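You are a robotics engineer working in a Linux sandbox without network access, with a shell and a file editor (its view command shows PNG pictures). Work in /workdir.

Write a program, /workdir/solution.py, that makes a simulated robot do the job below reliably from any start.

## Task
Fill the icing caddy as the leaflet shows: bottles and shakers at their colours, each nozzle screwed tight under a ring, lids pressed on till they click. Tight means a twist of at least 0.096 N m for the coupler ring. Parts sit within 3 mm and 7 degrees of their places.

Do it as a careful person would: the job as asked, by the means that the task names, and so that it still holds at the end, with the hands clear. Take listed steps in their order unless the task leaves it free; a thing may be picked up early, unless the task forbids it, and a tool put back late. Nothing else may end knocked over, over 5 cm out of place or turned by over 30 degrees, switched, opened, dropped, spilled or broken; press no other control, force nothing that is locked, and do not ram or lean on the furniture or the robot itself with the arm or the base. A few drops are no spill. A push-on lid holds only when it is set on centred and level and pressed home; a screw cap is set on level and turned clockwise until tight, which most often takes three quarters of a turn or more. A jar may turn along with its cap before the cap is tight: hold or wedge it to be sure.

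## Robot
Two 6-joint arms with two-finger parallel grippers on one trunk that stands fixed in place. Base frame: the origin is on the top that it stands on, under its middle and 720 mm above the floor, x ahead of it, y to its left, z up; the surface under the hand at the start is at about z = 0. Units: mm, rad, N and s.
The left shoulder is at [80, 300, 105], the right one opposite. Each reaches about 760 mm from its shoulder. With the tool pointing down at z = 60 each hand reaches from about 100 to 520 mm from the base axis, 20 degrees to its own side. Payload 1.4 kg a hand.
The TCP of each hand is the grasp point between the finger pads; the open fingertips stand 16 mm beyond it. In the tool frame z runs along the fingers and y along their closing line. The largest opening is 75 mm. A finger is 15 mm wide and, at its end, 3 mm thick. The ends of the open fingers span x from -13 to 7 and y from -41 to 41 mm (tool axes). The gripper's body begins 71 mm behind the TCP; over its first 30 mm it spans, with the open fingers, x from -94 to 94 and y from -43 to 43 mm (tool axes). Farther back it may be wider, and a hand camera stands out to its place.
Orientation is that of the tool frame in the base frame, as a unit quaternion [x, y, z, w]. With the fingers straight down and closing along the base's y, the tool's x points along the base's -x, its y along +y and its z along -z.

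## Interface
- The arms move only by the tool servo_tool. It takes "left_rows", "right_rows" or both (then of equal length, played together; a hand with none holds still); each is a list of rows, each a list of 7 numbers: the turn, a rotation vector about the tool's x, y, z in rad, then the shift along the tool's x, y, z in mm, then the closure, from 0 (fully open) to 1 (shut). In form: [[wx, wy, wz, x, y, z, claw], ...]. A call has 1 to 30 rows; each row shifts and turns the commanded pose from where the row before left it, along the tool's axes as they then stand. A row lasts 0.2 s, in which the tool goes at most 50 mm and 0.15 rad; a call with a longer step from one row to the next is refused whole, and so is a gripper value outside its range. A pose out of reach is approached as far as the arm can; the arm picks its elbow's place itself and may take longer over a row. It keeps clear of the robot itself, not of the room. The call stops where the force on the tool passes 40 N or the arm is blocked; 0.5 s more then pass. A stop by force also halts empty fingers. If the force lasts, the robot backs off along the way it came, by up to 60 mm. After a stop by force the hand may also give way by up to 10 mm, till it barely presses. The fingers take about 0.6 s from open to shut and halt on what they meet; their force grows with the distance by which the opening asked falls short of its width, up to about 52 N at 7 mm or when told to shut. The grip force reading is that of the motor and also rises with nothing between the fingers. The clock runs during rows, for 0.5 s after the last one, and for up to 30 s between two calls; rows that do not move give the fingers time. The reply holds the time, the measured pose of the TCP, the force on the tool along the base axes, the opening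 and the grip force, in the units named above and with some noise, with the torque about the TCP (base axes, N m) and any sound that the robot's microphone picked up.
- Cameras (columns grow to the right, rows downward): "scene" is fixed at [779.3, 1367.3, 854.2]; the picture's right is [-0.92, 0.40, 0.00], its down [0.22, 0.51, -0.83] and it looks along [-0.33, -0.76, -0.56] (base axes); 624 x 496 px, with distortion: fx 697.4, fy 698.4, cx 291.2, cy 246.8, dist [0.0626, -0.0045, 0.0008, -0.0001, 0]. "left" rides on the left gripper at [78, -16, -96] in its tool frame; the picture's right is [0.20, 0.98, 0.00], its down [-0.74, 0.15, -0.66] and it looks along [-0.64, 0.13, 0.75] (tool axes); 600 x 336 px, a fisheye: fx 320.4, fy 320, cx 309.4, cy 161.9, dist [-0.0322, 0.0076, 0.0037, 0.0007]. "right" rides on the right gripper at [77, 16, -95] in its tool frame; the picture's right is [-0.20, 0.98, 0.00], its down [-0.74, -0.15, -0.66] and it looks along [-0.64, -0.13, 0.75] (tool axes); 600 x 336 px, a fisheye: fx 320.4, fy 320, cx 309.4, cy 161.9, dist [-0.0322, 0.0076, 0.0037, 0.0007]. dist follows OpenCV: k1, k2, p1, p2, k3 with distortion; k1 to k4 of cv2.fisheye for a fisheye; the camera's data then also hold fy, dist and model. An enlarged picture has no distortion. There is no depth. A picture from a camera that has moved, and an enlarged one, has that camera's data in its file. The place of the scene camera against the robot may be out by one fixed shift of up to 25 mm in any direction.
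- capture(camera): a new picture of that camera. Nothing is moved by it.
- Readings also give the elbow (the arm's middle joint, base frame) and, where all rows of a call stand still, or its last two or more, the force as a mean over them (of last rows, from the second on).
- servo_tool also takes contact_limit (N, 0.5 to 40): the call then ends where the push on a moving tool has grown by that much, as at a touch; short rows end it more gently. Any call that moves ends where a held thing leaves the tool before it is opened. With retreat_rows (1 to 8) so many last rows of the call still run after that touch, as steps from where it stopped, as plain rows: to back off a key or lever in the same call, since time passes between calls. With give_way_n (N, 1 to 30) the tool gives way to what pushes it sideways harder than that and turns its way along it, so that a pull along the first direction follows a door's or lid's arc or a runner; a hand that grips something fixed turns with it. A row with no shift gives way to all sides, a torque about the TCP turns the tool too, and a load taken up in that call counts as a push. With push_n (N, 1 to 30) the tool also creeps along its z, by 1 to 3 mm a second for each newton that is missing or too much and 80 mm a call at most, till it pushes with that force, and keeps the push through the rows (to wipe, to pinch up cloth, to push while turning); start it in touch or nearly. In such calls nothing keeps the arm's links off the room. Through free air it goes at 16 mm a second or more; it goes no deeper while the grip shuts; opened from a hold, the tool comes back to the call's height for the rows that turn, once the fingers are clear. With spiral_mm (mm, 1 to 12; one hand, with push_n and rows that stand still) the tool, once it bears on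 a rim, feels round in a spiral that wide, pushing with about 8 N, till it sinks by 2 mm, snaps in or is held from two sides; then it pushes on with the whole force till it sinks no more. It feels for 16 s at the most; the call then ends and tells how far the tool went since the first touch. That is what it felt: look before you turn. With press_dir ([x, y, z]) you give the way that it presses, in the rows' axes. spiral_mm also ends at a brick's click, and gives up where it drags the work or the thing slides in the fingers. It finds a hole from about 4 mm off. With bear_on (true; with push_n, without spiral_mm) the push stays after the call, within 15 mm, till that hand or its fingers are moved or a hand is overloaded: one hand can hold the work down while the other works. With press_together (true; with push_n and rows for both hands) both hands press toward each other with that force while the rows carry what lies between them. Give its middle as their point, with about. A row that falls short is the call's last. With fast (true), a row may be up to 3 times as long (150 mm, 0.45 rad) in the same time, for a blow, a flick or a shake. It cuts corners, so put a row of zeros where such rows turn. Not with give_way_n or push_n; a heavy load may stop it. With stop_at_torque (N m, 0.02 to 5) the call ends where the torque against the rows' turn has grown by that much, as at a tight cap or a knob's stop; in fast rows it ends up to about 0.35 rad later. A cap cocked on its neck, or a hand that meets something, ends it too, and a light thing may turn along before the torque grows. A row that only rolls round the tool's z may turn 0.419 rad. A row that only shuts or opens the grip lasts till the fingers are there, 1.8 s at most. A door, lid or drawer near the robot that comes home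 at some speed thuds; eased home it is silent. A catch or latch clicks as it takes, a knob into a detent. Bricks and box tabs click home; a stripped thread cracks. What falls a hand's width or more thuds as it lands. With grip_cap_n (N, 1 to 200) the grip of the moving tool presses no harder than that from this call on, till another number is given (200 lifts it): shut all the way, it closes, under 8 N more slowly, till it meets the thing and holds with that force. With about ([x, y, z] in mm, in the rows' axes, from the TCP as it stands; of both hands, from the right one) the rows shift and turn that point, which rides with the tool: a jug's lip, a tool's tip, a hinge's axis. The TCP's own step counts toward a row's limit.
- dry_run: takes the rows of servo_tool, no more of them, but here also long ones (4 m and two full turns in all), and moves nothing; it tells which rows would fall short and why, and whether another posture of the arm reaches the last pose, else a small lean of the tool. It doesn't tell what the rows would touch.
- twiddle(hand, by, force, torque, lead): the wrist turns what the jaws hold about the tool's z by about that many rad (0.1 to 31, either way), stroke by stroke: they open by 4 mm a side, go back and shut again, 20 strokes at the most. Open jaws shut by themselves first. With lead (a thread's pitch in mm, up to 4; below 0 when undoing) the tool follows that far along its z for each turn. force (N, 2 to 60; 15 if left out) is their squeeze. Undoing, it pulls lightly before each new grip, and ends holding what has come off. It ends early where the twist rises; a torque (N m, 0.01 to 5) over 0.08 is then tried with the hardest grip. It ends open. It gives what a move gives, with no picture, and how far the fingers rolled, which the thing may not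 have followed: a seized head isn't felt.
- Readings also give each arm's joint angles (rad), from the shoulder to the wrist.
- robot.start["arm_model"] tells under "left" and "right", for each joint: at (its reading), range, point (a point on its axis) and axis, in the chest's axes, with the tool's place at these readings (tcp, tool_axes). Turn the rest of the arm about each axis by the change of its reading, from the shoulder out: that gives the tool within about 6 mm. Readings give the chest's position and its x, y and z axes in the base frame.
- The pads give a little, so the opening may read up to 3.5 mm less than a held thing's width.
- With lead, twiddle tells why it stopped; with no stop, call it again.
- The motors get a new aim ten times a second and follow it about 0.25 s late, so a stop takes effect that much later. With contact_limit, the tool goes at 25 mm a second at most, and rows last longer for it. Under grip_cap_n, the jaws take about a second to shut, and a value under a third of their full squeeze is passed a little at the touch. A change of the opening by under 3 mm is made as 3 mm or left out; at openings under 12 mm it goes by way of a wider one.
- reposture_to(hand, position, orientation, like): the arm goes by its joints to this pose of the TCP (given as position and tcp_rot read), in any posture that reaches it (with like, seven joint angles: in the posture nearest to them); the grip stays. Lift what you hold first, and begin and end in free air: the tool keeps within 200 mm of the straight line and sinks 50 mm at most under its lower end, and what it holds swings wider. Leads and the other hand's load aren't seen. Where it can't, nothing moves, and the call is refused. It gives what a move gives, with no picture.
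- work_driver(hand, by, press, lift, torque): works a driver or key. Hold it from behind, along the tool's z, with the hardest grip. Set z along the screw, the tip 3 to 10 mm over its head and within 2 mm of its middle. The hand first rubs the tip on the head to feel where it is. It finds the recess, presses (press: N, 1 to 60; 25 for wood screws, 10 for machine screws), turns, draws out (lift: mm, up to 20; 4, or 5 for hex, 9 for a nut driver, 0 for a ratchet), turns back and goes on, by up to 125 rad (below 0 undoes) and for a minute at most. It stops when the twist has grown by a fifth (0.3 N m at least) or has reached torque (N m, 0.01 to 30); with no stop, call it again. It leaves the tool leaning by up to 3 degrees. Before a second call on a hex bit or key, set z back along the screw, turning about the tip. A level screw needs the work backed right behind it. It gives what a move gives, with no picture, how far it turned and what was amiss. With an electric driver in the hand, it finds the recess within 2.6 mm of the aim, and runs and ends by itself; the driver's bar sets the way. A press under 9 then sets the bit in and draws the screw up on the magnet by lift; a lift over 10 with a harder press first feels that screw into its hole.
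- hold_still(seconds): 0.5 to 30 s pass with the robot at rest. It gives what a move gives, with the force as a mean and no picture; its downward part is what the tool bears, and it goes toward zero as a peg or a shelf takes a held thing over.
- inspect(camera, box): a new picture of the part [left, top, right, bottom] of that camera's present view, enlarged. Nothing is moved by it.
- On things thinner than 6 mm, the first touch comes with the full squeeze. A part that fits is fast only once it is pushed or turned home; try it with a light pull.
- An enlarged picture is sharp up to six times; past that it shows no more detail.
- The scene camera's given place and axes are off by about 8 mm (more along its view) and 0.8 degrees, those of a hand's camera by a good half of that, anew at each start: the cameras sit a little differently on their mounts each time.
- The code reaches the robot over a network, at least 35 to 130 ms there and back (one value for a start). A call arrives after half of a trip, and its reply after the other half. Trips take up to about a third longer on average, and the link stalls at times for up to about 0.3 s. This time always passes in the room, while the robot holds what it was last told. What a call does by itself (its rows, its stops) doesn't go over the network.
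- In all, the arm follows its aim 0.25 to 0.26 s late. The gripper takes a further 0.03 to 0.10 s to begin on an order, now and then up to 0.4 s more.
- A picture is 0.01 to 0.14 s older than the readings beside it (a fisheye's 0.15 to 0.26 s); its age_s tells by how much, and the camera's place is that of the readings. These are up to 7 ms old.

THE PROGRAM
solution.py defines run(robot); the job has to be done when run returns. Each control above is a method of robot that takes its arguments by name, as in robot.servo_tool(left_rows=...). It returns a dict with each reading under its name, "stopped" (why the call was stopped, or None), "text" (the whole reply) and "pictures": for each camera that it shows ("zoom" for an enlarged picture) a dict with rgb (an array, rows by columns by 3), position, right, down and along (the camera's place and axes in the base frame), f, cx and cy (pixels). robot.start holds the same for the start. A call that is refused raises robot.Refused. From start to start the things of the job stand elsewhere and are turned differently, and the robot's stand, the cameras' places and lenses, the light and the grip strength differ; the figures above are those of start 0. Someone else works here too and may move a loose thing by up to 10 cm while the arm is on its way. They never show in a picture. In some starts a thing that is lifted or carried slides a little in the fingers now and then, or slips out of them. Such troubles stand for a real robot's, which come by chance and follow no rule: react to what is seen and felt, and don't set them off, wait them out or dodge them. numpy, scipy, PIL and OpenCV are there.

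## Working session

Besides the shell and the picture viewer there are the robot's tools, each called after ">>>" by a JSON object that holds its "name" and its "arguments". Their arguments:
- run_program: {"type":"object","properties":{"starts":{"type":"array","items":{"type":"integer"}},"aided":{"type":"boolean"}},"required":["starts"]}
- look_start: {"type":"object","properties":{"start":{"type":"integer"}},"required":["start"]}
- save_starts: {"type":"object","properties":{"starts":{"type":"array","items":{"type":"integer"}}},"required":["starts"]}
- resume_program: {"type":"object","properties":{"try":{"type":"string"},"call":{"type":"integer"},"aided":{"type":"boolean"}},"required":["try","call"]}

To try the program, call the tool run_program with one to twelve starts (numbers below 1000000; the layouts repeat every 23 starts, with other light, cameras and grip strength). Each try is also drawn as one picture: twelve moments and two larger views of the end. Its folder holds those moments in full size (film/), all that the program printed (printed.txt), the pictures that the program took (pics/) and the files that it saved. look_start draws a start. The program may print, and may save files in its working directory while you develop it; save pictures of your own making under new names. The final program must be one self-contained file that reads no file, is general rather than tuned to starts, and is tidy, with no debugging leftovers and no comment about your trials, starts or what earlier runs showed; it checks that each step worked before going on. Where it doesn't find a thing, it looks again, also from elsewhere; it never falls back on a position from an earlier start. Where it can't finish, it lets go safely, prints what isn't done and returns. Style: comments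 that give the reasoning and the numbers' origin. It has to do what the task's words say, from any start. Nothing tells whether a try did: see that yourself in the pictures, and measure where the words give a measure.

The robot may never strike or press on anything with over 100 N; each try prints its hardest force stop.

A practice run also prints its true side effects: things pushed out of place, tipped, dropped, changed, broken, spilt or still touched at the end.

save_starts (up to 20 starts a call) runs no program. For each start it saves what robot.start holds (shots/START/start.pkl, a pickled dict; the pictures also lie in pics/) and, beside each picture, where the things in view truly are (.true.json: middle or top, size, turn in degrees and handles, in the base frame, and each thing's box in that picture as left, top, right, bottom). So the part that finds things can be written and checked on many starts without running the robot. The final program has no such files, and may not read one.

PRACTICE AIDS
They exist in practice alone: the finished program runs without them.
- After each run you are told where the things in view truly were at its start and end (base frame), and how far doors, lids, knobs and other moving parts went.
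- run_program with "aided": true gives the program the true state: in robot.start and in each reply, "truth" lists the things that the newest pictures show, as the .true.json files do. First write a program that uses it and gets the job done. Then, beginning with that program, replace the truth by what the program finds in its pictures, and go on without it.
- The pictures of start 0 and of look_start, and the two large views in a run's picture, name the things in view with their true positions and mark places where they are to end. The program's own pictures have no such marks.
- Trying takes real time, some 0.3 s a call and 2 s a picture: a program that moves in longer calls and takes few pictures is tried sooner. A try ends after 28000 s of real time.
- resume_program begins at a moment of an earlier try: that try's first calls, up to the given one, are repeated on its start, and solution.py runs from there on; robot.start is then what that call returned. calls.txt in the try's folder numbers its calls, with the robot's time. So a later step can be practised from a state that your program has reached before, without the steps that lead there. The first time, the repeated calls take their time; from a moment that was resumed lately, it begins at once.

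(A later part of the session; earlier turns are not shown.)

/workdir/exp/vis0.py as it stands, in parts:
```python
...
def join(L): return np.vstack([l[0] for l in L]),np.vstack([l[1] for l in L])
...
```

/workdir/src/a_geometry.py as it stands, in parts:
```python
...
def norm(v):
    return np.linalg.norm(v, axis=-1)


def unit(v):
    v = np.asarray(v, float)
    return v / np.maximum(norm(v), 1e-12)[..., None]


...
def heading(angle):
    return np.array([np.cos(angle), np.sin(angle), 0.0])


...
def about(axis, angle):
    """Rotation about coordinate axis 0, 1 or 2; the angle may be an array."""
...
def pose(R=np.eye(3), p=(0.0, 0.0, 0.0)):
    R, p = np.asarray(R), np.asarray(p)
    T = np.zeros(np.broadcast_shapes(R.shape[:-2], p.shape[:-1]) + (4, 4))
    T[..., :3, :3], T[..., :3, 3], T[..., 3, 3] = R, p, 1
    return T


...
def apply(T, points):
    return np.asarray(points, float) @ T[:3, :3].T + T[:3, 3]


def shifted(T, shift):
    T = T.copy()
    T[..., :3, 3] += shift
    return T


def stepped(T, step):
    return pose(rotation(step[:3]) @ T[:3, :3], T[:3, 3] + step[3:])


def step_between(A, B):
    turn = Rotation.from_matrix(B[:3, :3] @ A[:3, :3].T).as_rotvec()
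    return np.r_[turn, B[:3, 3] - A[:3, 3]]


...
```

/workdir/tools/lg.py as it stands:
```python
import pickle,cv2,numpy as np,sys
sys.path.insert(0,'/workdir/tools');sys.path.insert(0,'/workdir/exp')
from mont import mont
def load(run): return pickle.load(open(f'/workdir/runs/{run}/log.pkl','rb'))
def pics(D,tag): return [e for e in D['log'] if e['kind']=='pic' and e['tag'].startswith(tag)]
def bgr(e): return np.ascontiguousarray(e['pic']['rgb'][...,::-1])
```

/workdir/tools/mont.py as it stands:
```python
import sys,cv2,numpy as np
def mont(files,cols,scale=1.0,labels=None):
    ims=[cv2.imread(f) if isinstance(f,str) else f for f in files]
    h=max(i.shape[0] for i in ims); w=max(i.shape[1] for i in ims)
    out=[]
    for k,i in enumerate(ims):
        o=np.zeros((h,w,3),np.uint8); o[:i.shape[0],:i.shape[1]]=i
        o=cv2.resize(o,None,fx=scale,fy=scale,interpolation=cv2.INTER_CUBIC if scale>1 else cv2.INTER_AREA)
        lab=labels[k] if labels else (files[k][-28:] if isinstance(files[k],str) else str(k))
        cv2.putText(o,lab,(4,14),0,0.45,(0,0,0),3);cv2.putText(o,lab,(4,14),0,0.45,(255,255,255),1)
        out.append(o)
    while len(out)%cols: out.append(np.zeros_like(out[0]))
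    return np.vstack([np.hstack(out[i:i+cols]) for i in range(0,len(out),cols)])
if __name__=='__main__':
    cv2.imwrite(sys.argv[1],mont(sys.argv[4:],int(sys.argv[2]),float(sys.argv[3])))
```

View /workdir/v/a.png

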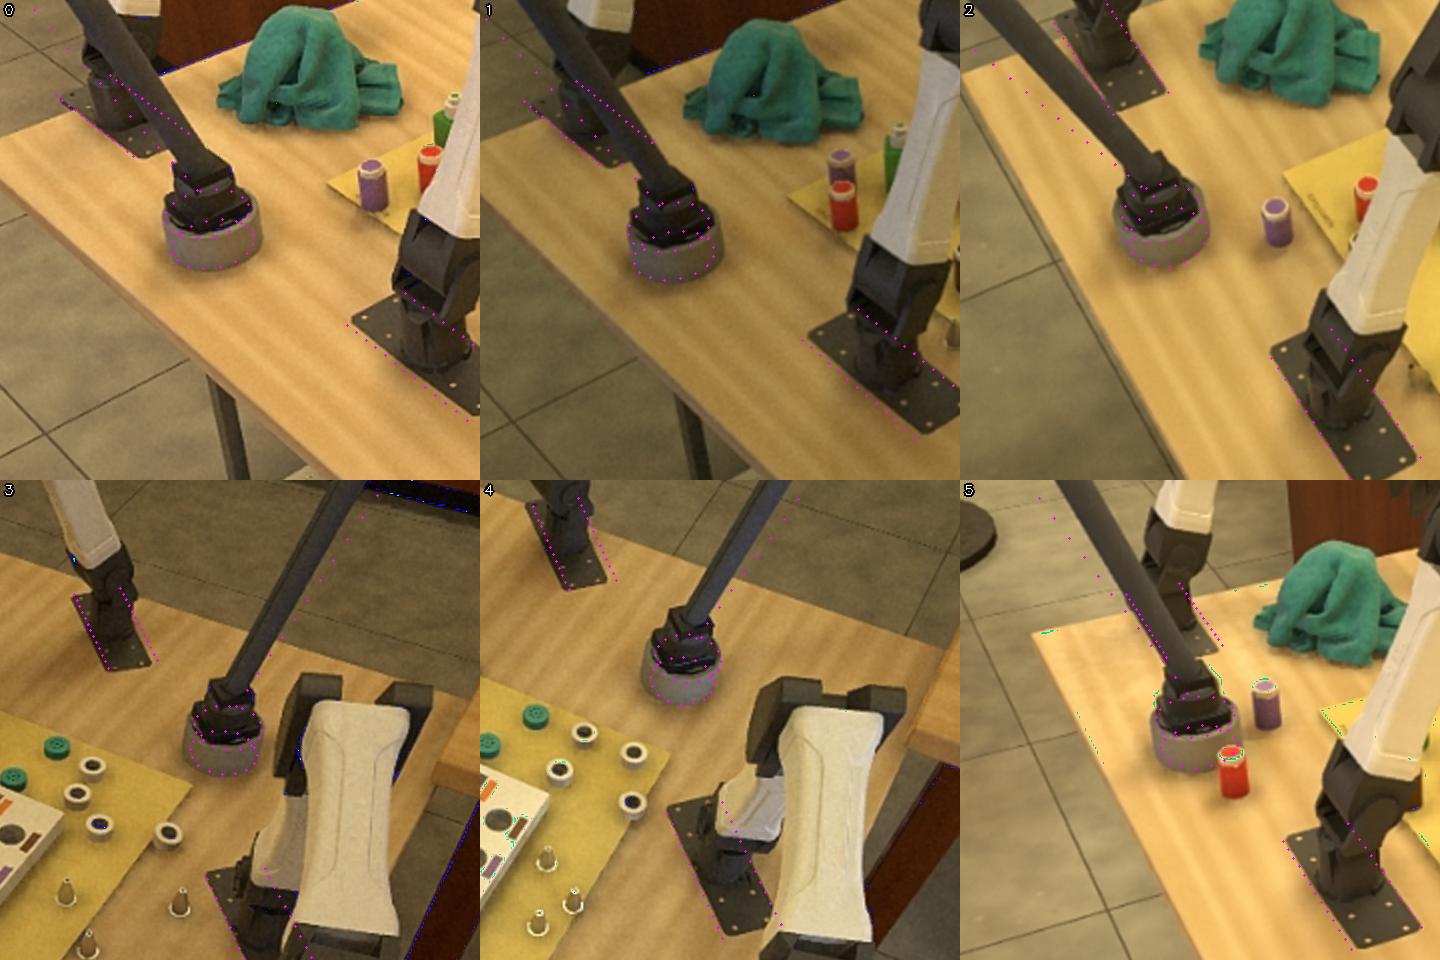

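```bash
cd /workdir
cat > src/d_arm.py <<'E'
# ---------------------------------------------------------------------------------------------
# The arm: its links, and moves that allow for the friction of its joints
# ---------------------------------------------------------------------------------------------
class Chain:
    """An arm's links, as robot.start["arm_model"] gives them. Joints: swing, shoulder, elbow,
    wrist pitch, wrist yaw and roll, counted alike on both arms. Arrays of poses are taken too."""

    SHOULDER, UPPER, FORE, WRIST = 20.0, 264.03, 252.22, 74.02
    CROOK = 0.24  # the forearm's line lies off the elbow's zero by this angle
    TCP = np.array([44.0, 0.0, 166.28])  # from the wrist's centre, so off the roll axis
    LOW = np.array([-2.5, -1.535, 0.035, -1.535, -1.535, -2.059])
    HIGH = np.array([2.5, 2.059, 3.054, 1.535, 1.535, 2.059])

    def __init__(self, side):
        self.base = np.array([60.0, 300.0 if side == "left" else -300.0, 105.0])

    def links(self, q):
        """The shoulder, the elbow, the wrist's two joints, and the tool's pose."""
        q = np.moveaxis(q, -1, 0)
        swing, pitch = about(2, q[0]), q[1] + q[2] + q[3]
        points = [self.base + self.SHOULDER * swing[..., 0]]
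        for length, angle in ((self.UPPER, q[1]), (self.FORE, q[1] + q[2] - self.CROOK),
                              (self.WRIST, pitch)):
            points.append(points[-1] + length * (swing @ about(1, angle))[..., 2])
        R = swing @ about(1, pitch) @ about(0, q[4]) @ about(2, q[5])
        return *points, pose(R, points[-1] + R @ self.TCP)

    def tool(self, q):
        return self.links(q)[-1]

    def joints(self, T):
        """The joint angles of a tool pose; not a number where it lies too far off."""
        wrist = T[..., :3, 3] - T[..., :3, :3] @ self.TCP - self.base
        swing = np.arctan2(wrist[..., 1], wrist[..., 0])
        M = about(2, -swing) @ T[..., :3, :3]
        pitch = np.arctan2(M[..., 0, 2], M[..., 2, 2]) % (2 * np.pi)
        out = norm(wrist[..., :2]) - self.SHOULDER - self.WRIST * np.sin(pitch)
        up = wrist[..., 2] - self.WRIST * np.cos(pitch)
        cosine = (out ** 2 + up ** 2 - self.UPPER ** 2 - self.FORE ** 2) / (2 * self.UPPER * self.FORE)
        bend = np.arccos(np.where(np.abs(cosine) < 1, cosine, np.nan))
        shoulder = np.arctan2(out, up) - np.arctan2(self.FORE * np.sin(bend),
                                                    self.UPPER + self.FORE * np.cos(bend))
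        elbow = bend + self.CROOK
        return np.stack([swing, shoulder, elbow, pitch - shoulder - elbow,
                         -np.arcsin(np.clip(M[..., 1, 2], -1, 1)),
                         np.arctan2(M[..., 1, 0], M[..., 1, 1])], -1)

    def leeway(self, q):
        """The least angle from a joint to its stop; negative where there is no such posture."""
        return np.nan_to_num(np.minimum(q - self.LOW, self.HIGH - q).min(-1), nan=-1.0)

    def axes(self, q):
        """Each joint's axis, and a point on it."""
        shoulder, elbow, pitch, yaw, T = self.links(q)
        across = heading(q[0] + np.pi / 2)
        axes = [UP, across, across, across, np.cross(across, unit(yaw - pitch)), T[:3, 2]]
        return np.array(axes), np.array([self.base, shoulder, elbow, pitch, yaw, yaw])

    def motion(self, q):
        """The tool's step for a turn of each joint, as columns."""
        axes, points = self.axes(q)
        return np.r_[axes.T, np.cross(axes, self.tool(q)[:3, 3] - points).T]

    def load(self, q):
        """Gravity's torque (N m) on each joint, from a rough guess at the links' masses."""
        axes, points = self.axes(q)
        masses = ((1, 1.5, points[1:3].mean(0)), (2, 1.0, points[2:4].mean(0)), (3, 0.9, points[4]),
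                  (5, 0.5, apply(self.tool(q), [-40, 0, -95])))
        return sum((np.arange(6) <= last) * (np.cross(at - points, -9.81e-3 * kg * UP) * axes).sum(1)
                   for last, kg, at in masses)


class Arm:
    """Moves an arm so that its readings come to the joint angles asked.

    Friction holds a joint until the command leads it by a lag of 10 to 20 mrad, which is 4 to
    8 mm at the tool. So the command is led by that lag, the way that the joint is to move. The
    lag, and an offset that is alike both ways, are learnt from where each move ends.
    """

    STRIDE, TURN = 48.0, 0.145  # just under the most that a row may shift and turn
    BACKLASH = np.array([0.3, 0.3, 0.3, 0.5, 0.5, 1.2]) * DEG  # travel that takes up the play

    def __init__(self, robot, side):
        self.robot, self.side, self.chain = robot, side, Chain(side)
        self.closure, self.play, self.on_move = 0.0, np.zeros(6), None
        self.lag, self.offset = np.array([7, 14, 17, 19, 15, 15]) * 1e-3, np.zeros(6)
        self.q = None
        self.read(robot.start)
        self.command = self.tool

    def read(self, reply, passed=()):
        """Take in a reply; passed holds joint angles that the arm went through on its way."""
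        self.reply = reply
        self.opening = reply[self.side + "_opening"]
        self.tool = pose(Rotation.from_quat(reply[self.side + "_tcp_rot"]).as_matrix(),
                         reply[self.side + "_position"])
        q, play = self.chain.joints(self.tool), self.play
        steps = np.diff([q if self.q is None else self.q, *passed, q], axis=0)
        for step in steps:
            self.play = np.clip(self.play + 2 * step / self.BACKLASH, -1, 1)
        self.q = q
        if self.on_move:
            self.on_move(np.abs(steps).sum(), np.abs(self.play - play))

    def send(self, commands, passed=(), **options):
        """Command these joint angles row by row. False if the robot stopped short."""
        rows = []
        for T in self.chain.tool(np.clip(commands, self.chain.LOW + 0.004, self.chain.HIGH - 0.004)):
            step = step_between(self.command, T)
            count = int(max(norm(step[3:]) / self.STRIDE, norm(step[:3]) / self.TURN)) + 1
            for _ in range(count):
                back = self.command[:3, :3].T / count
                rows.append([*(back @ step[:3]), *(back @ step[3:]), self.closure])
                self.command = stepped(self.command, step / count)
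        for i in range(0, len(rows), 30):
            part = {self.side + "_rows": np.array(rows[i:i + 30]).tolist()}
            reply = self.robot.servo_tool(**part, **options)
            if reply["stopped"]:
                break
        self.read(reply, () if reply["stopped"] else passed)
        if reply["stopped"]:
            self.command = self.tool
        return not reply["stopped"]

    def timed(self, path, pace):
        """Joint angles a row apart along a path, easing in and out; pace is a share of full speed."""
        path = np.concatenate([np.linspace(a, b, 6, endpoint=False) for a, b in zip(path, path[1:])]
                              + [path[-1:]])
        T = self.chain.tool(path)
        turns = Rotation.from_matrix(T[1:, :3, :3] @ T[:-1, :3, :3].transpose(0, 2, 1)).magnitude()
        rows = np.maximum(norm(np.diff(T[:, :3, 3], axis=0)) / self.STRIDE, turns / self.TURN)
        rows = np.r_[0, np.cumsum(rows + 1e-9)] / (0.92 * pace)
        k = np.arange(int(rows[-1]) + 3)
        speed = np.minimum(np.minimum((k + 1) / 2, (k[::-1] + 0.5) / 3), 1)
        at = np.cumsum(speed) / speed.sum() * rows[-1]
        return np.stack([np.interp(at, rows, joint) for joint in path.T], 1)

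    def follow(self, *legs, learn=True, **options):
        """Go along legs, each a path of joint angles and a pace, with a halt after each."""
        here, rows = self.q, []
        for path, pace in legs:
            rows.append(self.timed(np.vstack([here, path]), pace))
            here = rows[-1][-1]
        ways = []
        for start, leg in zip([self.q] + [leg[-1] for leg in rows], rows):
            # A joint that has next to no way to go is left in the middle of its friction.
            ways.append(np.sign(np.diff(np.vstack([start, leg]), axis=0))
                        * (np.ptp(np.vstack([start, leg]), axis=0) > 1e-3))
        rows, ways = np.vstack(rows), np.vstack(ways)
        arrived = self.send(rows + self.offset + self.lag * ways, rows[:-1], **options)
        if arrived and learn:
            short = np.clip(here - self.q, -0.02, 0.02) * np.abs(ways[-1])
            self.offset += 0.8 * short
            self.lag = np.clip(self.lag + 0.2 * short * ways[-1], 0.002, 0.03)
        return arrived

    def grip(self, closure, **options):
        self.closure = closure
        row = {self.side + "_rows": [[0.0] * 6 + [float(closure)]]}
        self.read(self.robot.servo_tool(**row, **options))
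E
cat > tools/build.py <<'E'
import sys,glob
parts=sorted(glob.glob('/workdir/src/*.py'))+sys.argv[1:]
open('/workdir/solution.py','w').write('\n\n'.join(open(p).read().rstrip('\n')+'\n' for p in parts))
E
cat > exp/e3.py <<'E'
import pickle
def run(robot):
    sc=robot.start['pictures']['scene'];p=np.array(sc['position']);al=np.array(sc['along'])
    side='left' if (p-al*p[2]/al[2])[1]>0 else 'right'
    a=Arm(robot,side);L=[];ch=a.chain
    def pic(tag,box):
        r=robot.inspect(camera=side,box=box);L.append(dict(kind='pic',tag=tag,pic=list(r['pictures'].values())[0],q=a.q,play=a.play,opening=a.opening,box=box,text=r['text']))
    def go(*legs,tag='move',**kw):
        q0=a.q;lag,off=a.lag.copy(),a.offset.copy();a.follow(*legs,**kw);L.append(dict(kind='move',tag=tag,q0=q0,goal=np.atleast_2d(legs[-1][0])[-1],q=a.q,cmd=ch.joints(a.command),lag=lag,off=off,text=a.reply['text']))
    def look(b,tilt): 
        q=np.array([b*DEG,-.18,1.45,0,0,0]);q[3]=np.pi-tilt*DEG-q[1]-q[2];return q
    q=look(0,42);q[0]=a.q[0];go((q,1))
    pic('fingers',[130,60,500,336])
    a.closure=1.
    bs=[80,40,0,-40,-80]
    for i,b in enumerate(bs):
        for t in ((36,70) if i%2==0 else (70,36)):
            go((look(b,t),1));pic('survey',[125,0,495,336])
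    if int(os.getcwd().split('start')[-1])%23<6:
      rng=np.random.default_rng(1)
      for b,r in ((-30,400),(-10,330)) if side=='left' else ((-30,330),(-50,390)):
        T=pose(about(2,b*DEG)@about(1,np.pi-.03)@about(2,.4),ch.base*[1,1,0]+heading(b*DEG)*r+UP*90)
        q=look(b,36);go((q,1));go((ch.joints(shifted(T,UP*40)),1),(ch.joints(T),.2),tag='hover')
        for k in range(4):
            T=shifted(T,rng.normal(size=3)*[2,2,0]);q=ch.joints(T);way=np.where(np.abs(q-ch.joints(shifted(T,UP)))>2e-4,np.sign(q-ch.joints(shifted(T,UP))),1)
            for j in range(2):
                go((ch.joints(shifted(T,UP*6))-way*.008,.3),(q,.1),tag='settle%d'%j)
            go((ch.joints(shifted(T,-UP*5)),.1),tag='down5');go((ch.joints(shifted(T,-UP*20)),.15),tag='down20');go((ch.joints(shifted(T,UP*10)),.3),tag='up')
        for k in range(6):
            T=shifted(T,rng.normal(size=3)*1.5);go((ch.joints(T),.1),tag='nudge')
    pickle.dump(dict(log=L,start=robot.start,side=side),open('log.pkl','wb'))
import os
E
python3 tools/build.py exp/e3.py; python3 -c "
exec(open('solution.py').read())
ch=Chain('left')
for t in(36,70):
    q=np.array([0,-.18,1.45,0,0,0]);q[3]=np.pi-t*DEG-q[1]-q[2];T=ch.tool(q);print(q,T[:3,3]-[60,300,0],apply(T,[78,0,-96])-[60,300,0],ch.joints(T),ch.load(q))
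"
```

```text
[ 0.         -0.18        1.45        1.24327412  0.          0.        ] [294.60682115   0.         274.34252444] [175.07611137   0.         306.16090622] [ 0.         -0.18        1.45        1.24327412 -0.          0.        ] [0.00000000e+00 3.35675478e+00 4.81744329e+00 7.87170513e-01
 9.39406520e-18 0.00000000e+00]
[ 0.         -0.18        1.45        0.64986218  0.          0.        ] [399.71802325   0.         371.07794353] [282.82996048   0.         330.61585287] [ 0.         -0.18        1.45        0.64986218 -0.          0.        ] [0.00000000e+00 3.84669982e+00 5.30738833e+00 1.27711555e+00
 6.74004559e-18 0.00000000e+00]
```

```bash
cd /workdir; python3 - <<'E'
exec(open('solution.py').read())
np.set_printoptions(precision=2,suppress=True,linewidth=200)
ch=Chain('left');ch.base=ch.base*[0,0,1]
for sg in (1,-1):
  print('roll sign',sg)
  for q2,q3,q4 in ((-.18,1.2,1.45),(-.18,1.4,1.45),(0,1.0,1.45),(0,1.2,1.45),(0.2,1.0,1.45),(0,1.1,1.0)):
    for q5 in(.6,):
        q=np.array([0,q2,q3,q4,sg*q5,sg*1.95]);T=ch.tool(q);c=apply(T,[78,-16,-96]);d=T[:3,:3]@[-.64,.13,.75];r=T[:3,:3]@[.2,.98,0]
        q=np.array([0,q2,q3,q4,-sg*q5,sg*1.95]);T2=ch.tool(q);d2=T2[:3,:3]@[-.64,.13,.75]
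        if d2[2]<d[2]:T=T2;d=d2;c=apply(T,[78,-16,-96]);r=T[:3,:3]@[.2,.98,0];q5=-q5
        print(q2,q3,q4,sg*q5,'tcp',T[:3,3].round(),'cam',c.round(),'dir',d,'right',r,'hit',(c-d*c[2]/d[2]).round())
E
```

```text
roll sign 1
-0.18 1.2 1.45 -0.6 tcp [280. 128. 407.] cam [214. 138. 512.] dir [ 0.52 -0.11 -0.84] right [ 0.83 -0.15  0.53] hit [531.  73.   0.]
-0.18 1.4 1.45 -0.6 tcp [282. 128. 345.] cam [239. 138. 461.] dir [ 0.34 -0.11 -0.93] right [ 0.92 -0.15  0.36] hit [409.  85.   0.]
0 1.0 1.45 -0.6 tcp [326. 128. 417.] cam [258. 138. 521.] dir [ 0.54 -0.11 -0.83] right [ 0.82 -0.15  0.55] hit [595.  71.   0.]
0 1.2 1.45 -0.6 tcp [330. 128. 355.] cam [284. 138. 471.] dir [ 0.36 -0.11 -0.92] right [ 0.92 -0.15  0.38] hit [469.  83.   0.]
0.2 1.0 1.45 -0.6 tcp [382. 128. 350.] cam [336. 138. 466.] dir [ 0.36 -0.11 -0.92] right [ 0.92 -0.15  0.38] hit [519.  84.   0.]
0 1.1 1.0 -0.6 tcp [382. 128. 453.] cam [282. 138. 527.] dir [ 0.79 -0.11 -0.6 ] right [ 0.58 -0.15  0.8 ] hit [980.  44.   0.]
roll sign -1
-0.18 1.2 1.45 0.6 tcp [ 280. -128.  407.] cam [ 242. -128.  526.] dir [ 0.3   0.03 -0.95] right [-0.85 -0.45 -0.28] hit [ 406. -113.    0.]
-0.18 1.4 1.45 0.6 tcp [ 282. -128.  345.] cam [ 268. -128.  469.] dir [ 0.1   0.03 -0.99] right [-0.89 -0.45 -0.1 ] hit [ 317. -115.    0.]
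0 1.0 1.45 0.6 tcp [ 326. -128.  417.] cam [ 286. -128.  535.] dir [ 0.32  0.03 -0.94] right [-0.84 -0.45 -0.29] hit [ 465. -113.    0.]
0 1.2 1.45 0.6 tcp [ 330. -128.  355.] cam [ 313. -128.  479.] dir [ 0.12  0.03 -0.99] right [-0.88 -0.45 -0.12] hit [ 373. -115.    0.]
0.2 1.0 1.45 0.6 tcp [ 382. -128.  350.] cam [ 366. -128.  474.] dir [ 0.12  0.03 -0.99] right [-0.88 -0.45 -0.12] hit [ 425. -115.    0.]
0 1.1 1.0 0.6 tcp [ 382. -128.  453.] cam [ 303. -128.  549.] dir [ 0.62  0.03 -0.78] right [-0.69 -0.45 -0.57] hit [ 741. -109.    0.]
```

```bash
cd /workdir; python3 - <<'E'
s=open('exp/e3.py').read()
s=s.replace("""        q=np.array([b*DEG,-.18,1.45,0,0,0]);q[3]=np.pi-tilt*DEG-q[1]-q[2];return q""","""        sg=1 if side=='left' else -1
        return np.array([b*DEG+sg*.45,-.15,1.58,1.45,.6*sg,-1.95*sg] if tilt<50 else [b*DEG+sg*.2,.05,1.35,.92,.6*sg,-1.95*sg])""")
s=s.replace("q=look(0,42);q[0]=a.q[0];go((q,1))","q=np.array([a.q[0],-.15,1.5,1.4,0,0]);go((q,1))").replace("bs=[80,40,0,-40,-80]","bs=[70,35,0,-35,-70]")
open('exp/e3.py','w').write(s)
exec(open('solution.py').read())
np.set_printoptions(precision=2,suppress=True,linewidth=200)
ch=Chain('left');ch.base=ch.base*[0,0,1]
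for q in([.45,-.15,1.58,1.45,.6,-1.95],[.2,.05,1.35,.92,.6,-1.95]):
    T=ch.tool(np.array(q));c=apply(T,[78,-16,-96]);d=T[:3,:3]@[-.64,.13,.75];print(T[:3,3],c,d,c-d*c[2]/d[2])
E
python3 tools/build.py exp/e3.py
```

```text
[306.82   6.48 282.24] [317.98  11.08 406.38] [-0.11 -0.02 -0.99] [273.96   2.37   0.  ]
[430.43 -42.97 353.19] [375.94 -54.73 464.76] [ 0.42  0.11 -0.89] [595.13   4.28   0.  ]
```

>>> {"name": "run_program", "arguments": {"starts": [0,2,3]}}

```text
start 0: the program ran to its end; ended at 135 s after 78 calls; force stops 0; side effects: none; picture: runs/009_start0/film.png
truly, at the start (base frame, mm): sprinkle shaker middle [423.0, 673.0, 26.0], turned 99.0 degrees; icing bottle middle [587.0, 429.0, 49.0], turned -18.0 degrees; icing nozzle middle [267.0, 379.0, 16.0], turned 74.0 degrees; icing bottle middle [658.0, 339.0, 49.0], turned -135.0 degrees; icing nozzle middle [160.0, 235.0, 16.0], turned 90.0 degrees; icing bottle middle [634.0, 520.0, 49.0], turned 33.0 degrees; icing nozzle middle [270.0, 233.0, 22.0], turned 160.0 degrees; icing bottle middle [718.0, 400.0, 49.0], turned -135.0 degrees; icing nozzle middle [194.0, 252.0, 8.0], turned -135.0 degrees; sprinkle shaker middle [556.0, 485.0, 32.0], turned 55.0 degrees; sprinkle shaker middle [411.0, 409.0, 32.0], turned -151.0 degrees; coupler ring middle [209.0, 53.0, 14.0], turned -135.0 degrees; coupler ring middle [159.0, 4.0, 14.0], turned -135.0 degrees; coupler ring middle [139.0, 110.0, 14.0], turned 178.0 degrees; coupler ring middle [97.0, 43.0, 14.0], turned -42.0 degrees; shaker lid middle [258.0, 4.0, 13.0], turned -135.0 degrees
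truly, at the end (base frame, mm): sprinkle shaker middle [423.0, 673.0, 26.0], turned 99.0 degrees; icing bottle middle [587.0, 429.0, 49.0], turned -18.0 degrees; icing nozzle middle [267.0, 379.0, 16.0], turned 74.0 degrees; icing bottle middle [658.0, 339.0, 49.0], turned -135.0 degrees; icing nozzle middle [160.0, 235.0, 16.0], turned 90.0 degrees; icing bottle middle [634.0, 520.0, 49.0], turned 33.0 degrees; icing nozzle middle [270.0, 233.0, 22.0], turned 160.0 degrees; icing bottle middle [718.0, 400.0, 49.0], turned -135.0 degrees; icing nozzle middle [194.0, 252.0, 8.0], turned -135.0 degrees; sprinkle shaker middle [556.0, 485.0, 32.0], turned 55.0 degrees; sprinkle shaker middle [411.0, 409.0, 32.0], turned -151.0 degrees; coupler ring middle [209.0, 53.0, 14.0], turned -135.0 degrees; coupler ring middle [159.0, 4.0, 14.0], turned -135.0 degrees; coupler ring middle [139.0, 110.0, 14.0], turned 178.0 degrees; coupler ring middle [97.0, 43.0, 14.0], turned -42.0 degrees; shaker lid middle [258.0, 4.0, 13.0], turned -135.0 degrees

start 2: the program ran to its end; ended at 131 s after 78 calls; force stops 0; side effects: none; picture: runs/009_start2/film.png
truly, at the start (base frame, mm): sprinkle shaker middle [164.0, -66.0, 32.0], turned 176.0 degrees; icing bottle middle [290.0, -145.0, 49.0], turned -90.0 degrees; icing nozzle middle [139.0, -336.0, 19.0], turned -51.0 degrees; icing bottle middle [394.0, -134.0, 49.0], turned -47.0 degrees; icing nozzle middle [138.0, -468.0, 19.0], turned -156.0 degrees; icing bottle middle [290.0, -60.0, 49.0], turned -90.0 degrees; icing nozzle middle [218.0, -524.0, 22.0], turned 13.0 degrees; icing bottle middle [362.0, -30.0, 49.0], turned -145.0 degrees; icing nozzle middle [111.0, -574.0, 8.0], turned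 -94.0 degrees; sprinkle shaker middle [229.0, -89.0, 32.0], turned -156.0 degrees; sprinkle shaker middle [182.0, -265.0, 32.0], turned 169.0 degrees; coupler ring middle [260.0, -665.0, 14.0], turned -90.0 degrees; coupler ring middle [260.0, -735.0, 14.0], turned -90.0 degrees; coupler ring middle [163.0, -662.0, 14.0], turned -94.0 degrees; coupler ring middle [45.0, -623.0, 8.0], turned 88.0 degrees; shaker lid middle [330.0, -665.0, 13.0], turned -90.0 degrees
truly, at the end (base frame, mm): sprinkle shaker middle [164.0, -66.0, 32.0], turned 176.0 degrees; icing bottle middle [290.0, -145.0, 49.0], turned -90.0 degrees; icing nozzle middle [139.0, -336.0, 19.0], turned -51.0 degrees; icing bottle middle [394.0, -134.0, 49.0], turned -47.0 degrees; icing nozzle middle [138.0, -468.0, 19.0], turned -156.0 degrees; icing bottle middle [290.0, -60.0, 49.0], turned -90.0 degrees; icing nozzle middle [218.0, -524.0, 22.0], turned 13.0 degrees; icing bottle middle [362.0, -30.0, 49.0], turned -145.0 degrees; icing nozzle middle [111.0, -574.0, 8.0], turned -94.0 degrees; sprinkle shaker middle [229.0, -89.0, 32.0], turned -156.0 degrees; sprinkle shaker middle [182.0, -265.0, 32.0], turned 169.0 degrees; coupler ring middle [260.0, -665.0, 14.0], turned -90.0 degrees; coupler ring middle [260.0, -735.0, 14.0], turned -90.0 degrees; coupler ring middle [163.0, -662.0, 14.0], turned -94.0 degrees; coupler ring middle [45.0, -623.0, 8.0], turned 88.0 degrees; shaker lid middle [330.0, -665.0, 13.0], turned -90.0 degrees

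start 3: the program ran to its end; ended at 134 s after 78 calls; force stops 0; side effects: none; picture: runs/009_start3/film.png
truly, at the start (base frame, mm): sprinkle shaker middle [640.0, 554.0, 32.0], turned -113.0 degrees; icing bottle middle [564.0, 402.0, 49.0], turned -70.0 degrees; icing nozzle middle [435.0, 322.0, 22.0], turned 116.0 degrees; icing bottle middle [658.0, 339.0, 49.0], turned -135.0 degrees; icing nozzle middle [341.0, 246.0, 22.0], turned -51.0 degrees; icing bottle middle [670.0, 405.0, 49.0], turned -126.0 degrees; icing nozzle middle [257.0, 256.0, 22.0], turned 112.0 degrees; icing bottle middle [731.0, 433.0, 49.0], turned -58.0 degrees; icing nozzle middle [219.0, 234.0, 19.0], turned -137.0 degrees; sprinkle shaker middle [473.0, 618.0, 26.0], turned 64.0 degrees; sprinkle shaker middle [394.0, 464.0, 16.0], turned -136.0 degrees; coupler ring middle [209.0, 53.0, 14.0], turned -135.0 degrees; coupler ring middle [170.0, -6.0, 14.0], turned 34.0 degrees; coupler ring middle [139.0, 215.0, 8.0], turned -175.0 degrees; coupler ring middle [110.0, 53.0, 14.0], turned -135.0 degrees; shaker lid middle [258.0, 4.0, 13.0], turned -135.0 degrees
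truly, at the end (base frame, mm): sprinkle shaker middle [640.0, 554.0, 32.0], turned -113.0 degrees; icing bottle middle [564.0, 402.0, 49.0], turned -70.0 degrees; icing nozzle middle [435.0, 322.0, 22.0], turned 116.0 degrees; icing bottle middle [658.0, 339.0, 49.0], turned -135.0 degrees; icing nozzle middle [341.0, 246.0, 22.0], turned -51.0 degrees; icing bottle middle [670.0, 405.0, 49.0], turned -126.0 degrees; icing nozzle middle [257.0, 256.0, 22.0], turned 112.0 degrees; icing bottle middle [731.0, 433.0, 49.0], turned -58.0 degrees; icing nozzle middle [219.0, 234.0, 19.0], turned -137.0 degrees; sprinkle shaker middle [473.0, 618.0, 26.0], turned 64.0 degrees; sprinkle shaker middle [394.0, 464.0, 16.0], turned -136.0 degrees; coupler ring middle [209.0, 53.0, 14.0], turned -135.0 degrees; coupler ring middle [170.0, -6.0, 14.0], turned 34.0 degrees; coupler ring middle [139.0, 215.0, 8.0], turned -175.0 degrees; coupler ring middle [110.0, 53.0, 14.0], turned -135.0 degrees; shaker lid middle [258.0, 4.0, 13.0], turned -135.0 degrees
```

```bash
cd /workdir; python3 - <<'E'
import sys;sys.path.insert(0,'tools')
from lg import *
D=load('009_start0');E=pics(D,'survey');print(E[0]['pic']['rgb'].shape,E[0]['pic']['f'],E[0]['pic']['cx'],E[0]['pic']['cy'],E[0]['text'])
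cv2.imwrite('v/a.png',mont([bgr(e) for e in E[2:]],4,.66))
for f in('src/a_geometry.py','src/d_arm.py'):exec(open(f).read())
np.set_printoptions(precision=1,suppress=True,linewidth=200)
for run in('009_start0','009_start2','009_start3'):
    D=load(run);ch=Chain(D['side']);R={}
    for e in D['log']:
        if e['kind']=='move':
            d=step_between(ch.tool(e['goal']),ch.tool(e['q']));R.setdefault(e['tag'],[]).append(d[3:])
            if run=='009_start0' and len(R.get('nudge',[]))==0 and 'hover' in R:print('%8s'%e['tag'],'dq',(e['goal']-e['q0'])*1e3,'err',(e['q']-e['goal'])*1e3,'lag',(e['cmd']-e['q'])*1e3,d[3:])
    print(run,{k:np.sqrt(np.mean(np.square(v),0)) for k,v in R.items()})
E
```

```text
(600, 600, 3) 395.1 298.5 287.2 1.23 times; it has an f, cx and cy of its own
   hover dq [-487.8  808.7 -504.3  -69.2 -578.6 2309.4] err [ 1.9 16.8 -5.1 -7.5 16.6 -8. ] lag [ -1.  -29.8  11.9  -9.1  -8.9  10.3] [ 0.9 -3.3 -5.8]
 settle0 dq [  2.1 -18.3   7.5   6.6 -16.5  12.1] err [  0.3  12.8 -10.7   6.6  13.   -3.3] lag [  8.4 -42.6  22.6 -15.7   2.4  10.9] [-0.7 -2.1 -2.5]
 settle1 dq [ -0.3 -12.8  10.7  -6.6 -13.    3.3] err [-0.3 -2.7 -2.7  3.2  1.9 -2. ] lag [  8.6 -39.8  25.3 -18.9   0.5  12.9] [-0.4 -0.3  1.7]
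   down5 dq [  0.3   1.2  25.  -24.   -1.9   2. ] err [-1.2 -1.9  9.5 -5.9  2.4  4.3] lag [  2.1  -0.4  15.8 -13.  -11.3   8.6] [-0.9 -0.2 -1.6]
  down20 dq [  1.2   0.5  52.3 -54.5  -2.4  -4.3] err [-0.  -0.3 -3.6  3.7  2.2  2.7] lag [  8.7 -19.2  19.3 -16.6 -13.5  -5.1] [-0.1 -0.2  1. ]
      up dq [   0.     8.  -128.2  120.4   -2.2   -2.7] err [-0.9 -7.8 -5.9 13.7 -1.8  4.6] lag [  1.8   7.4  -8.2   9.8 -11.7  -9.7] [-1.6  1.2  4.7]
 settle0 dq [  1.3 -12.9  79.5 -66.7   1.8  -4.3] err [ -0.8  -0.6   8.3 -13.1  -6.4   0.3] lag [  9.5 -33.4  14.5 -11.8   5.3   3.8] [ 1.5 -0.1 -1.9]
 settle1 dq [ 0.8  0.6 -8.3 13.1  6.4 -0.3] err [ 1.  -3.2  6.1 -2.8 -1.8  0.2] lag [  8.5 -30.2   8.5  -9.    7.1   3.6] [-0.2  0.9 -0.2]
   down5 dq [ -1.    1.9  15.8 -17.8   1.8  -0.2] err [-2.6  0.9 -1.9 -0.7 -4.1 -1.5] lag [ 3.4  8.8 10.3 -8.2 11.2 -1.7] [ 0.3 -0.7  0.1]
  down20 dq [  2.6  -1.6  62.5 -59.2   4.1   1.5] err [ 0.5  0.5 -6.8  6.2  0.1 -0.3] lag [  8.  -31.3  17.2 -14.5  11.    3.9] [0.2 0.  1.5]
      up dq [  -0.5    5.5 -122.1  116.7   -0.1    0.3] err [-1.6 -5.3 14.9 -5.5 -1.5 -0.6] lag [  2.   13.8 -26.6  21.6   4.8  -2.4] [-1.8  0.6 -1.4]
 settle0 dq [  2.6  -6.3  43.8 -41.6   1.5   1.5] err [ -0.8   7.5 -13.    7.6  -1.7  -1.6] lag [  8.9 -35.6  21.2 -18.8  12.7   5.5] [ 0.8 -0.6  0.3]
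 settle1 dq [ 0.8 -7.5 13.  -7.6  1.7  1.6] err [-0.4  0.6  3.5 -6.2 -0.1 -1.2] lag [  9.2 -36.3  17.8 -12.6  12.8   6.7] [ 0.5 -0.5 -1.2]
   down5 dq [  0.4  -1.7  18.2 -14.4   0.1   1.2] err [-0.9 -4.1  6.4 -2.2 -1.9 -1.7] lag [  2.3 -32.1  11.3 -10.4   6.7   8.3] [-0.8  0.4  0.1]
  down20 dq [  0.9   3.8  53.6 -57.5   1.9   1.7] err [-1.9  0.7  5.8 -4.6  0.3 -0.9] lag [ 3.3 10.6  5.5 -5.8 12.5  9.2] [-0.7 -0.5 -1.7]
      up dq [   1.9    4.6 -133.5  127.    -0.3    0.9] err [ 1.8 -5.3 -6.2  7.5 -0.2  0.1] lag [  7.5  16.  -22.   17.3   4.7   1.2] [-0.   0.9  3.6]
 settle0 dq [ -0.9   3.8  48.5 -48.2   0.2   0.7] err [  0.7  -1.5 -10.3   5.7  -0.5  -2.8] lag [  6.8 -27.9  19.5 -16.   13.   11.9] [ 0.9 -0.3  3. ]
 settle1 dq [-0.7  1.5 10.3 -5.7  0.5  2.8] err [ 0.2 -0.7  5.7 -3.1  0.3  1.2] lag [  6.6 -27.2  13.8 -12.9  12.6  10.8] [-0.4  0.3 -1.1]
   down5 dq [ -0.2  -0.5  16.  -17.5  -0.3  -1.2] err [-0.9  0.5 -0.6  2.   0.3  0.1] lag [  0.2  -5.5  14.4 -14.9   4.3  -5.8] [-0.5 -0.2  0. ]
  down20 dq [  0.9  -1.   60.8 -61.8  -0.3  -0.1] err [-2.3  1.9  3.  -3.1  0.3  1.3] lag [  1.6  -6.9  11.4 -11.8   4.3   1.1] [-0.5 -0.8 -1.5]
      up dq [   2.3    3.6 -131.1  125.6   -0.3   -1.3] err [ 0.4 -3.5  1.8 -0.4 -0.   1.4] lag [  6.2  20.8 -22.6  16.8   4.6  -7.2] [-0.1  0.3  0.9]
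009_start0 {'move': array([1.8, 1. , 2.8]), 'hover': array([0.6, 2.9, 4.2]), 'settle0': array([0.9, 1.2, 2. ]), 'settle1': array([0.3, 0.7, 1.1]), 'down5': array([0.6, 0.5, 1. ]), 'down20': array([0.9, 0.6, 1.2]), 'up': array([1. , 0.8, 2.3]), 'nudge': array([1.2, 1. , 1. ])}
009_start2 {'move': array([1.6, 2.1, 2.7]), 'hover': array([3.1, 3.6, 5.2]), 'settle0': array([1.2, 2.2, 1.2]), 'settle1': array([1.1, 0.9, 1.5]), 'down5': array([0.8, 0.6, 1.2]), 'down20': array([0.4, 1. , 1.2]), 'up': array([1.2, 1.1, 2.8]), 'nudge': array([1. , 0.8, 1.5])}
009_start3 {'move': array([2.2, 1.2, 3.2]), 'hover': array([1.4, 1.8, 5.4]), 'settle0': array([1.1, 1. , 1.7]), 'settle1': array([1. , 0.9, 1.8]), 'down5': array([0.8, 0.8, 2.1]), 'down20': array([0.8, 0.5, 2.4]), 'up': array([1. , 0.5, 2.1]), 'nudge': array([0.7, 0.8, 0.8])}
```

View /workdir/v/a.png

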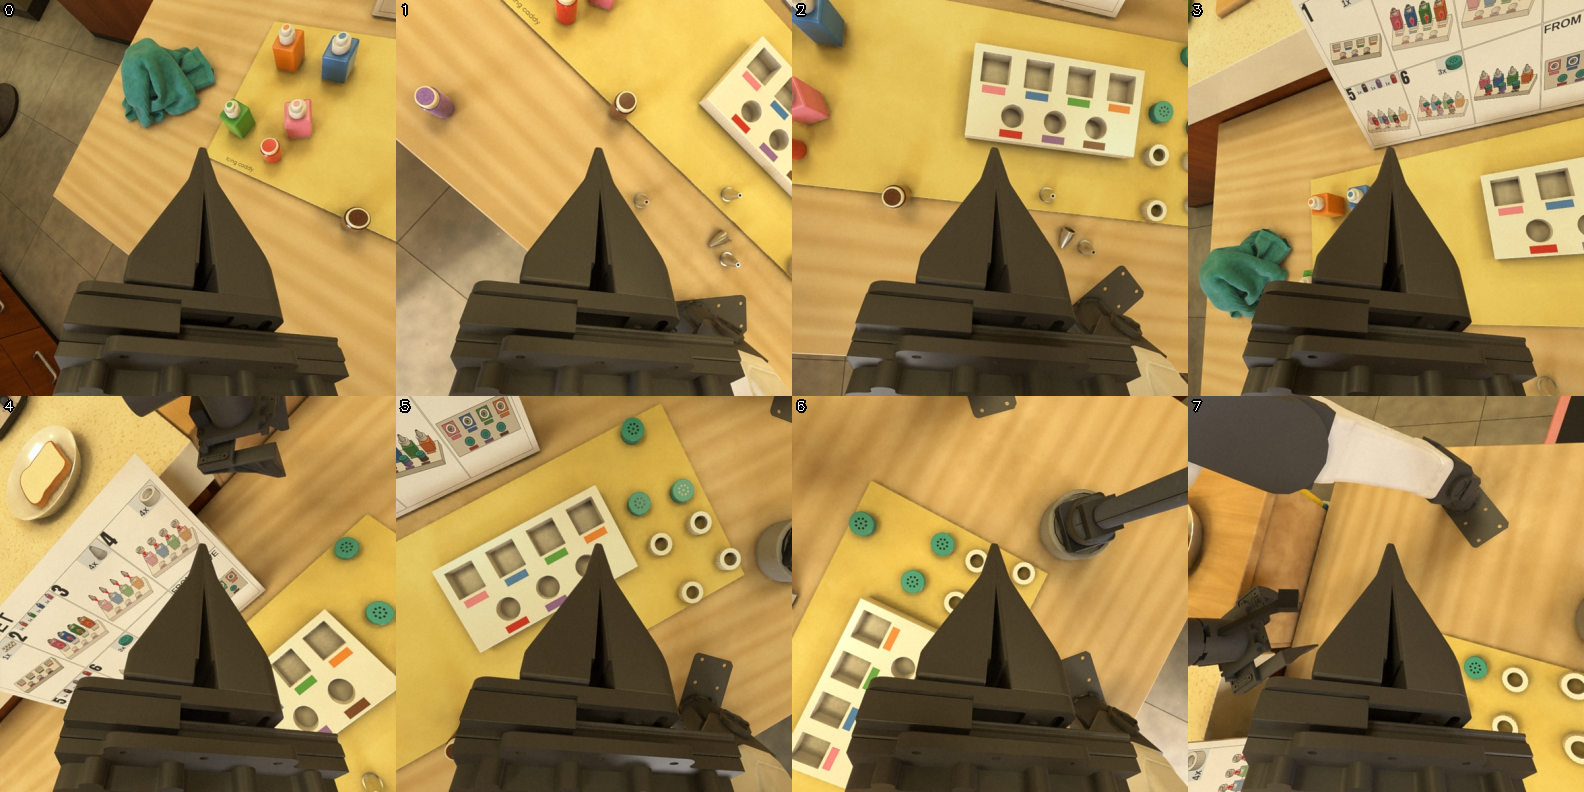

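```bash
cd /workdir; cat > exp/e4.py <<'E'
import pickle
def run(robot):
    sc=robot.start['pictures']['scene'];p=np.array(sc['position']);al=np.array(sc['along'])
    side='left' if (p-al*p[2]/al[2])[1]>0 else 'right'
    a=Arm(robot,side);L=[];ch=a.chain
    a.follow((np.array([a.q[0],-.15,1.5,1.4,0,0]),1))
    b=-30*DEG;T=pose(about(2,b)@about(1,np.pi-.03)@about(2,.4),ch.base*[1,1,0]+heading(b)*380+UP*90)
    q0=ch.joints(T);a.follow((np.array([b,-.15,1.5,1.4,0,0]),1),(q0,.7))
    def go(C,tag):
        a.send(np.atleast_2d(C));L.append(dict(tag=tag,c=np.atleast_2d(C)[-1],q=a.q,f=a.reply[side+'_wrist_force'],m=a.reply[side+'_moment'],q0=q0))
    way=np.array([1,1,1,-1,1,1.])
    go(q0-.05*way,'init')
    for k in np.arange(-.02,.061,.003):go(q0+k*way,'up')
    for k in range(3):go(a.chain.joints(a.command),'wait')
    for k in np.arange(.03,-.061,-.003):go(q0+k*way,'down')
    # decaying dither
    rng=np.random.default_rng(0)
    for rep in range(5):
      d=rng.normal(size=6)*.006
      for name,amps in (('dither1',np.linspace(.05,0,14)*(-1)**np.arange(14)),('dither2',np.repeat(np.linspace(.04,0,10)*(-1)**np.arange(10),2))):
        go(q0+.04*way*rng.choice([-1,1],6),'off');go(q0+d+amps[:,None]*way*[.5,1,1,1,.8,.8],name)
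    # constant-speed runs that stop dead
    for rep in range(4):
      for v in (.004,.012,.03):
        go(q0-.07*way,'off');go(q0+np.arange(.02,-.07,-v)[::-1,None]*way,'ramp%g'%v)
    pickle.dump(dict(log=L,side=side),open('log.pkl','wb'))
E
python3 tools/build.py exp/e4.py
```

```text
(no output)
```

>>> {"name": "run_program", "arguments": {"starts": [2,3]}}

```text
start 2: the program ran to its end; ended at 159 s after 108 calls; force stops 0; side effects: none; picture: runs/010_start2/film.png
truly, at the start (base frame, mm): sprinkle shaker middle [164.0, -66.0, 32.0], turned 176.0 degrees; icing bottle middle [290.0, -145.0, 49.0], turned -90.0 degrees; icing nozzle middle [139.0, -336.0, 19.0], turned -51.0 degrees; icing bottle middle [394.0, -134.0, 49.0], turned -47.0 degrees; icing nozzle middle [138.0, -468.0, 19.0], turned -156.0 degrees; icing bottle middle [290.0, -60.0, 49.0], turned -90.0 degrees; icing nozzle middle [218.0, -524.0, 22.0], turned 13.0 degrees; icing bottle middle [362.0, -30.0, 49.0], turned -145.0 degrees; icing nozzle middle [111.0, -574.0, 8.0], turned -94.0 degrees; sprinkle shaker middle [229.0, -89.0, 32.0], turned -156.0 degrees; sprinkle shaker middle [182.0, -265.0, 32.0], turned 169.0 degrees; coupler ring middle [260.0, -665.0, 14.0], turned -90.0 degrees; coupler ring middle [260.0, -735.0, 14.0], turned -90.0 degrees; coupler ring middle [163.0, -662.0, 14.0], turned -94.0 degrees; coupler ring middle [45.0, -623.0, 8.0], turned 88.0 degrees; shaker lid middle [330.0, -665.0, 13.0], turned -90.0 degrees
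truly, at the end (base frame, mm): sprinkle shaker middle [164.0, -66.0, 32.0], turned 176.0 degrees; icing bottle middle [290.0, -145.0, 49.0], turned -90.0 degrees; icing nozzle middle [139.0, -336.0, 19.0], turned -51.0 degrees; icing bottle middle [394.0, -134.0, 49.0], turned -47.0 degrees; icing nozzle middle [138.0, -468.0, 19.0], turned -156.0 degrees; icing bottle middle [290.0, -60.0, 49.0], turned -90.0 degrees; icing nozzle middle [218.0, -524.0, 22.0], turned 13.0 degrees; icing bottle middle [362.0, -30.0, 49.0], turned -145.0 degrees; icing nozzle middle [111.0, -574.0, 8.0], turned -94.0 degrees; sprinkle shaker middle [229.0, -89.0, 32.0], turned -156.0 degrees; sprinkle shaker middle [182.0, -265.0, 32.0], turned 169.0 degrees; coupler ring middle [260.0, -665.0, 14.0], turned -90.0 degrees; coupler ring middle [260.0, -735.0, 14.0], turned -90.0 degrees; coupler ring middle [163.0, -662.0, 14.0], turned -94.0 degrees; coupler ring middle [45.0, -623.0, 8.0], turned 88.0 degrees; shaker lid middle [330.0, -665.0, 13.0], turned -90.0 degrees

start 3: the program ran to its end; ended at 157 s after 108 calls; force stops 0; side effects: none; picture: runs/010_start3/film.png
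truly, at the start (base frame, mm): sprinkle shaker middle [640.0, 554.0, 32.0], turned -113.0 degrees; icing bottle middle [564.0, 402.0, 49.0], turned -70.0 degrees; icing nozzle middle [435.0, 322.0, 22.0], turned 116.0 degrees; icing bottle middle [658.0, 339.0, 49.0], turned -135.0 degrees; icing nozzle middle [341.0, 246.0, 22.0], turned -51.0 degrees; icing bottle middle [670.0, 405.0, 49.0], turned -126.0 degrees; icing nozzle middle [257.0, 256.0, 22.0], turned 112.0 degrees; icing bottle middle [731.0, 433.0, 49.0], turned -58.0 degrees; icing nozzle middle [219.0, 234.0, 19.0], turned -137.0 degrees; sprinkle shaker middle [473.0, 618.0, 26.0], turned 64.0 degrees; sprinkle shaker middle [394.0, 464.0, 16.0], turned -136.0 degrees; coupler ring middle [209.0, 53.0, 14.0], turned -135.0 degrees; coupler ring middle [170.0, -6.0, 14.0], turned 34.0 degrees; coupler ring middle [139.0, 215.0, 8.0], turned -175.0 degrees; coupler ring middle [110.0, 53.0, 14.0], turned -135.0 degrees; shaker lid middle [258.0, 4.0, 13.0], turned -135.0 degrees
truly, at the end (base frame, mm): sprinkle shaker middle [640.0, 554.0, 32.0], turned -113.0 degrees; icing bottle middle [564.0, 402.0, 49.0], turned -70.0 degrees; icing nozzle middle [435.0, 322.0, 22.0], turned 116.0 degrees; icing bottle middle [658.0, 339.0, 49.0], turned -135.0 degrees; icing nozzle middle [341.0, 246.0, 22.0], turned -51.0 degrees; icing bottle middle [670.0, 405.0, 49.0], turned -126.0 degrees; icing nozzle middle [257.0, 256.0, 22.0], turned 112.0 degrees; icing bottle middle [731.0, 433.0, 49.0], turned -58.0 degrees; icing nozzle middle [219.0, 234.0, 19.0], turned -137.0 degrees; sprinkle shaker middle [473.0, 618.0, 26.0], turned 64.0 degrees; sprinkle shaker middle [394.0, 464.0, 16.0], turned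 -136.0 degrees; coupler ring middle [209.0, 53.0, 14.0], turned -135.0 degrees; coupler ring middle [170.0, -6.0, 14.0], turned 34.0 degrees; coupler ring middle [139.0, 215.0, 8.0], turned -175.0 degrees; coupler ring middle [110.0, 53.0, 14.0], turned -135.0 degrees; shaker lid middle [258.0, 4.0, 13.0], turned -135.0 degrees
```

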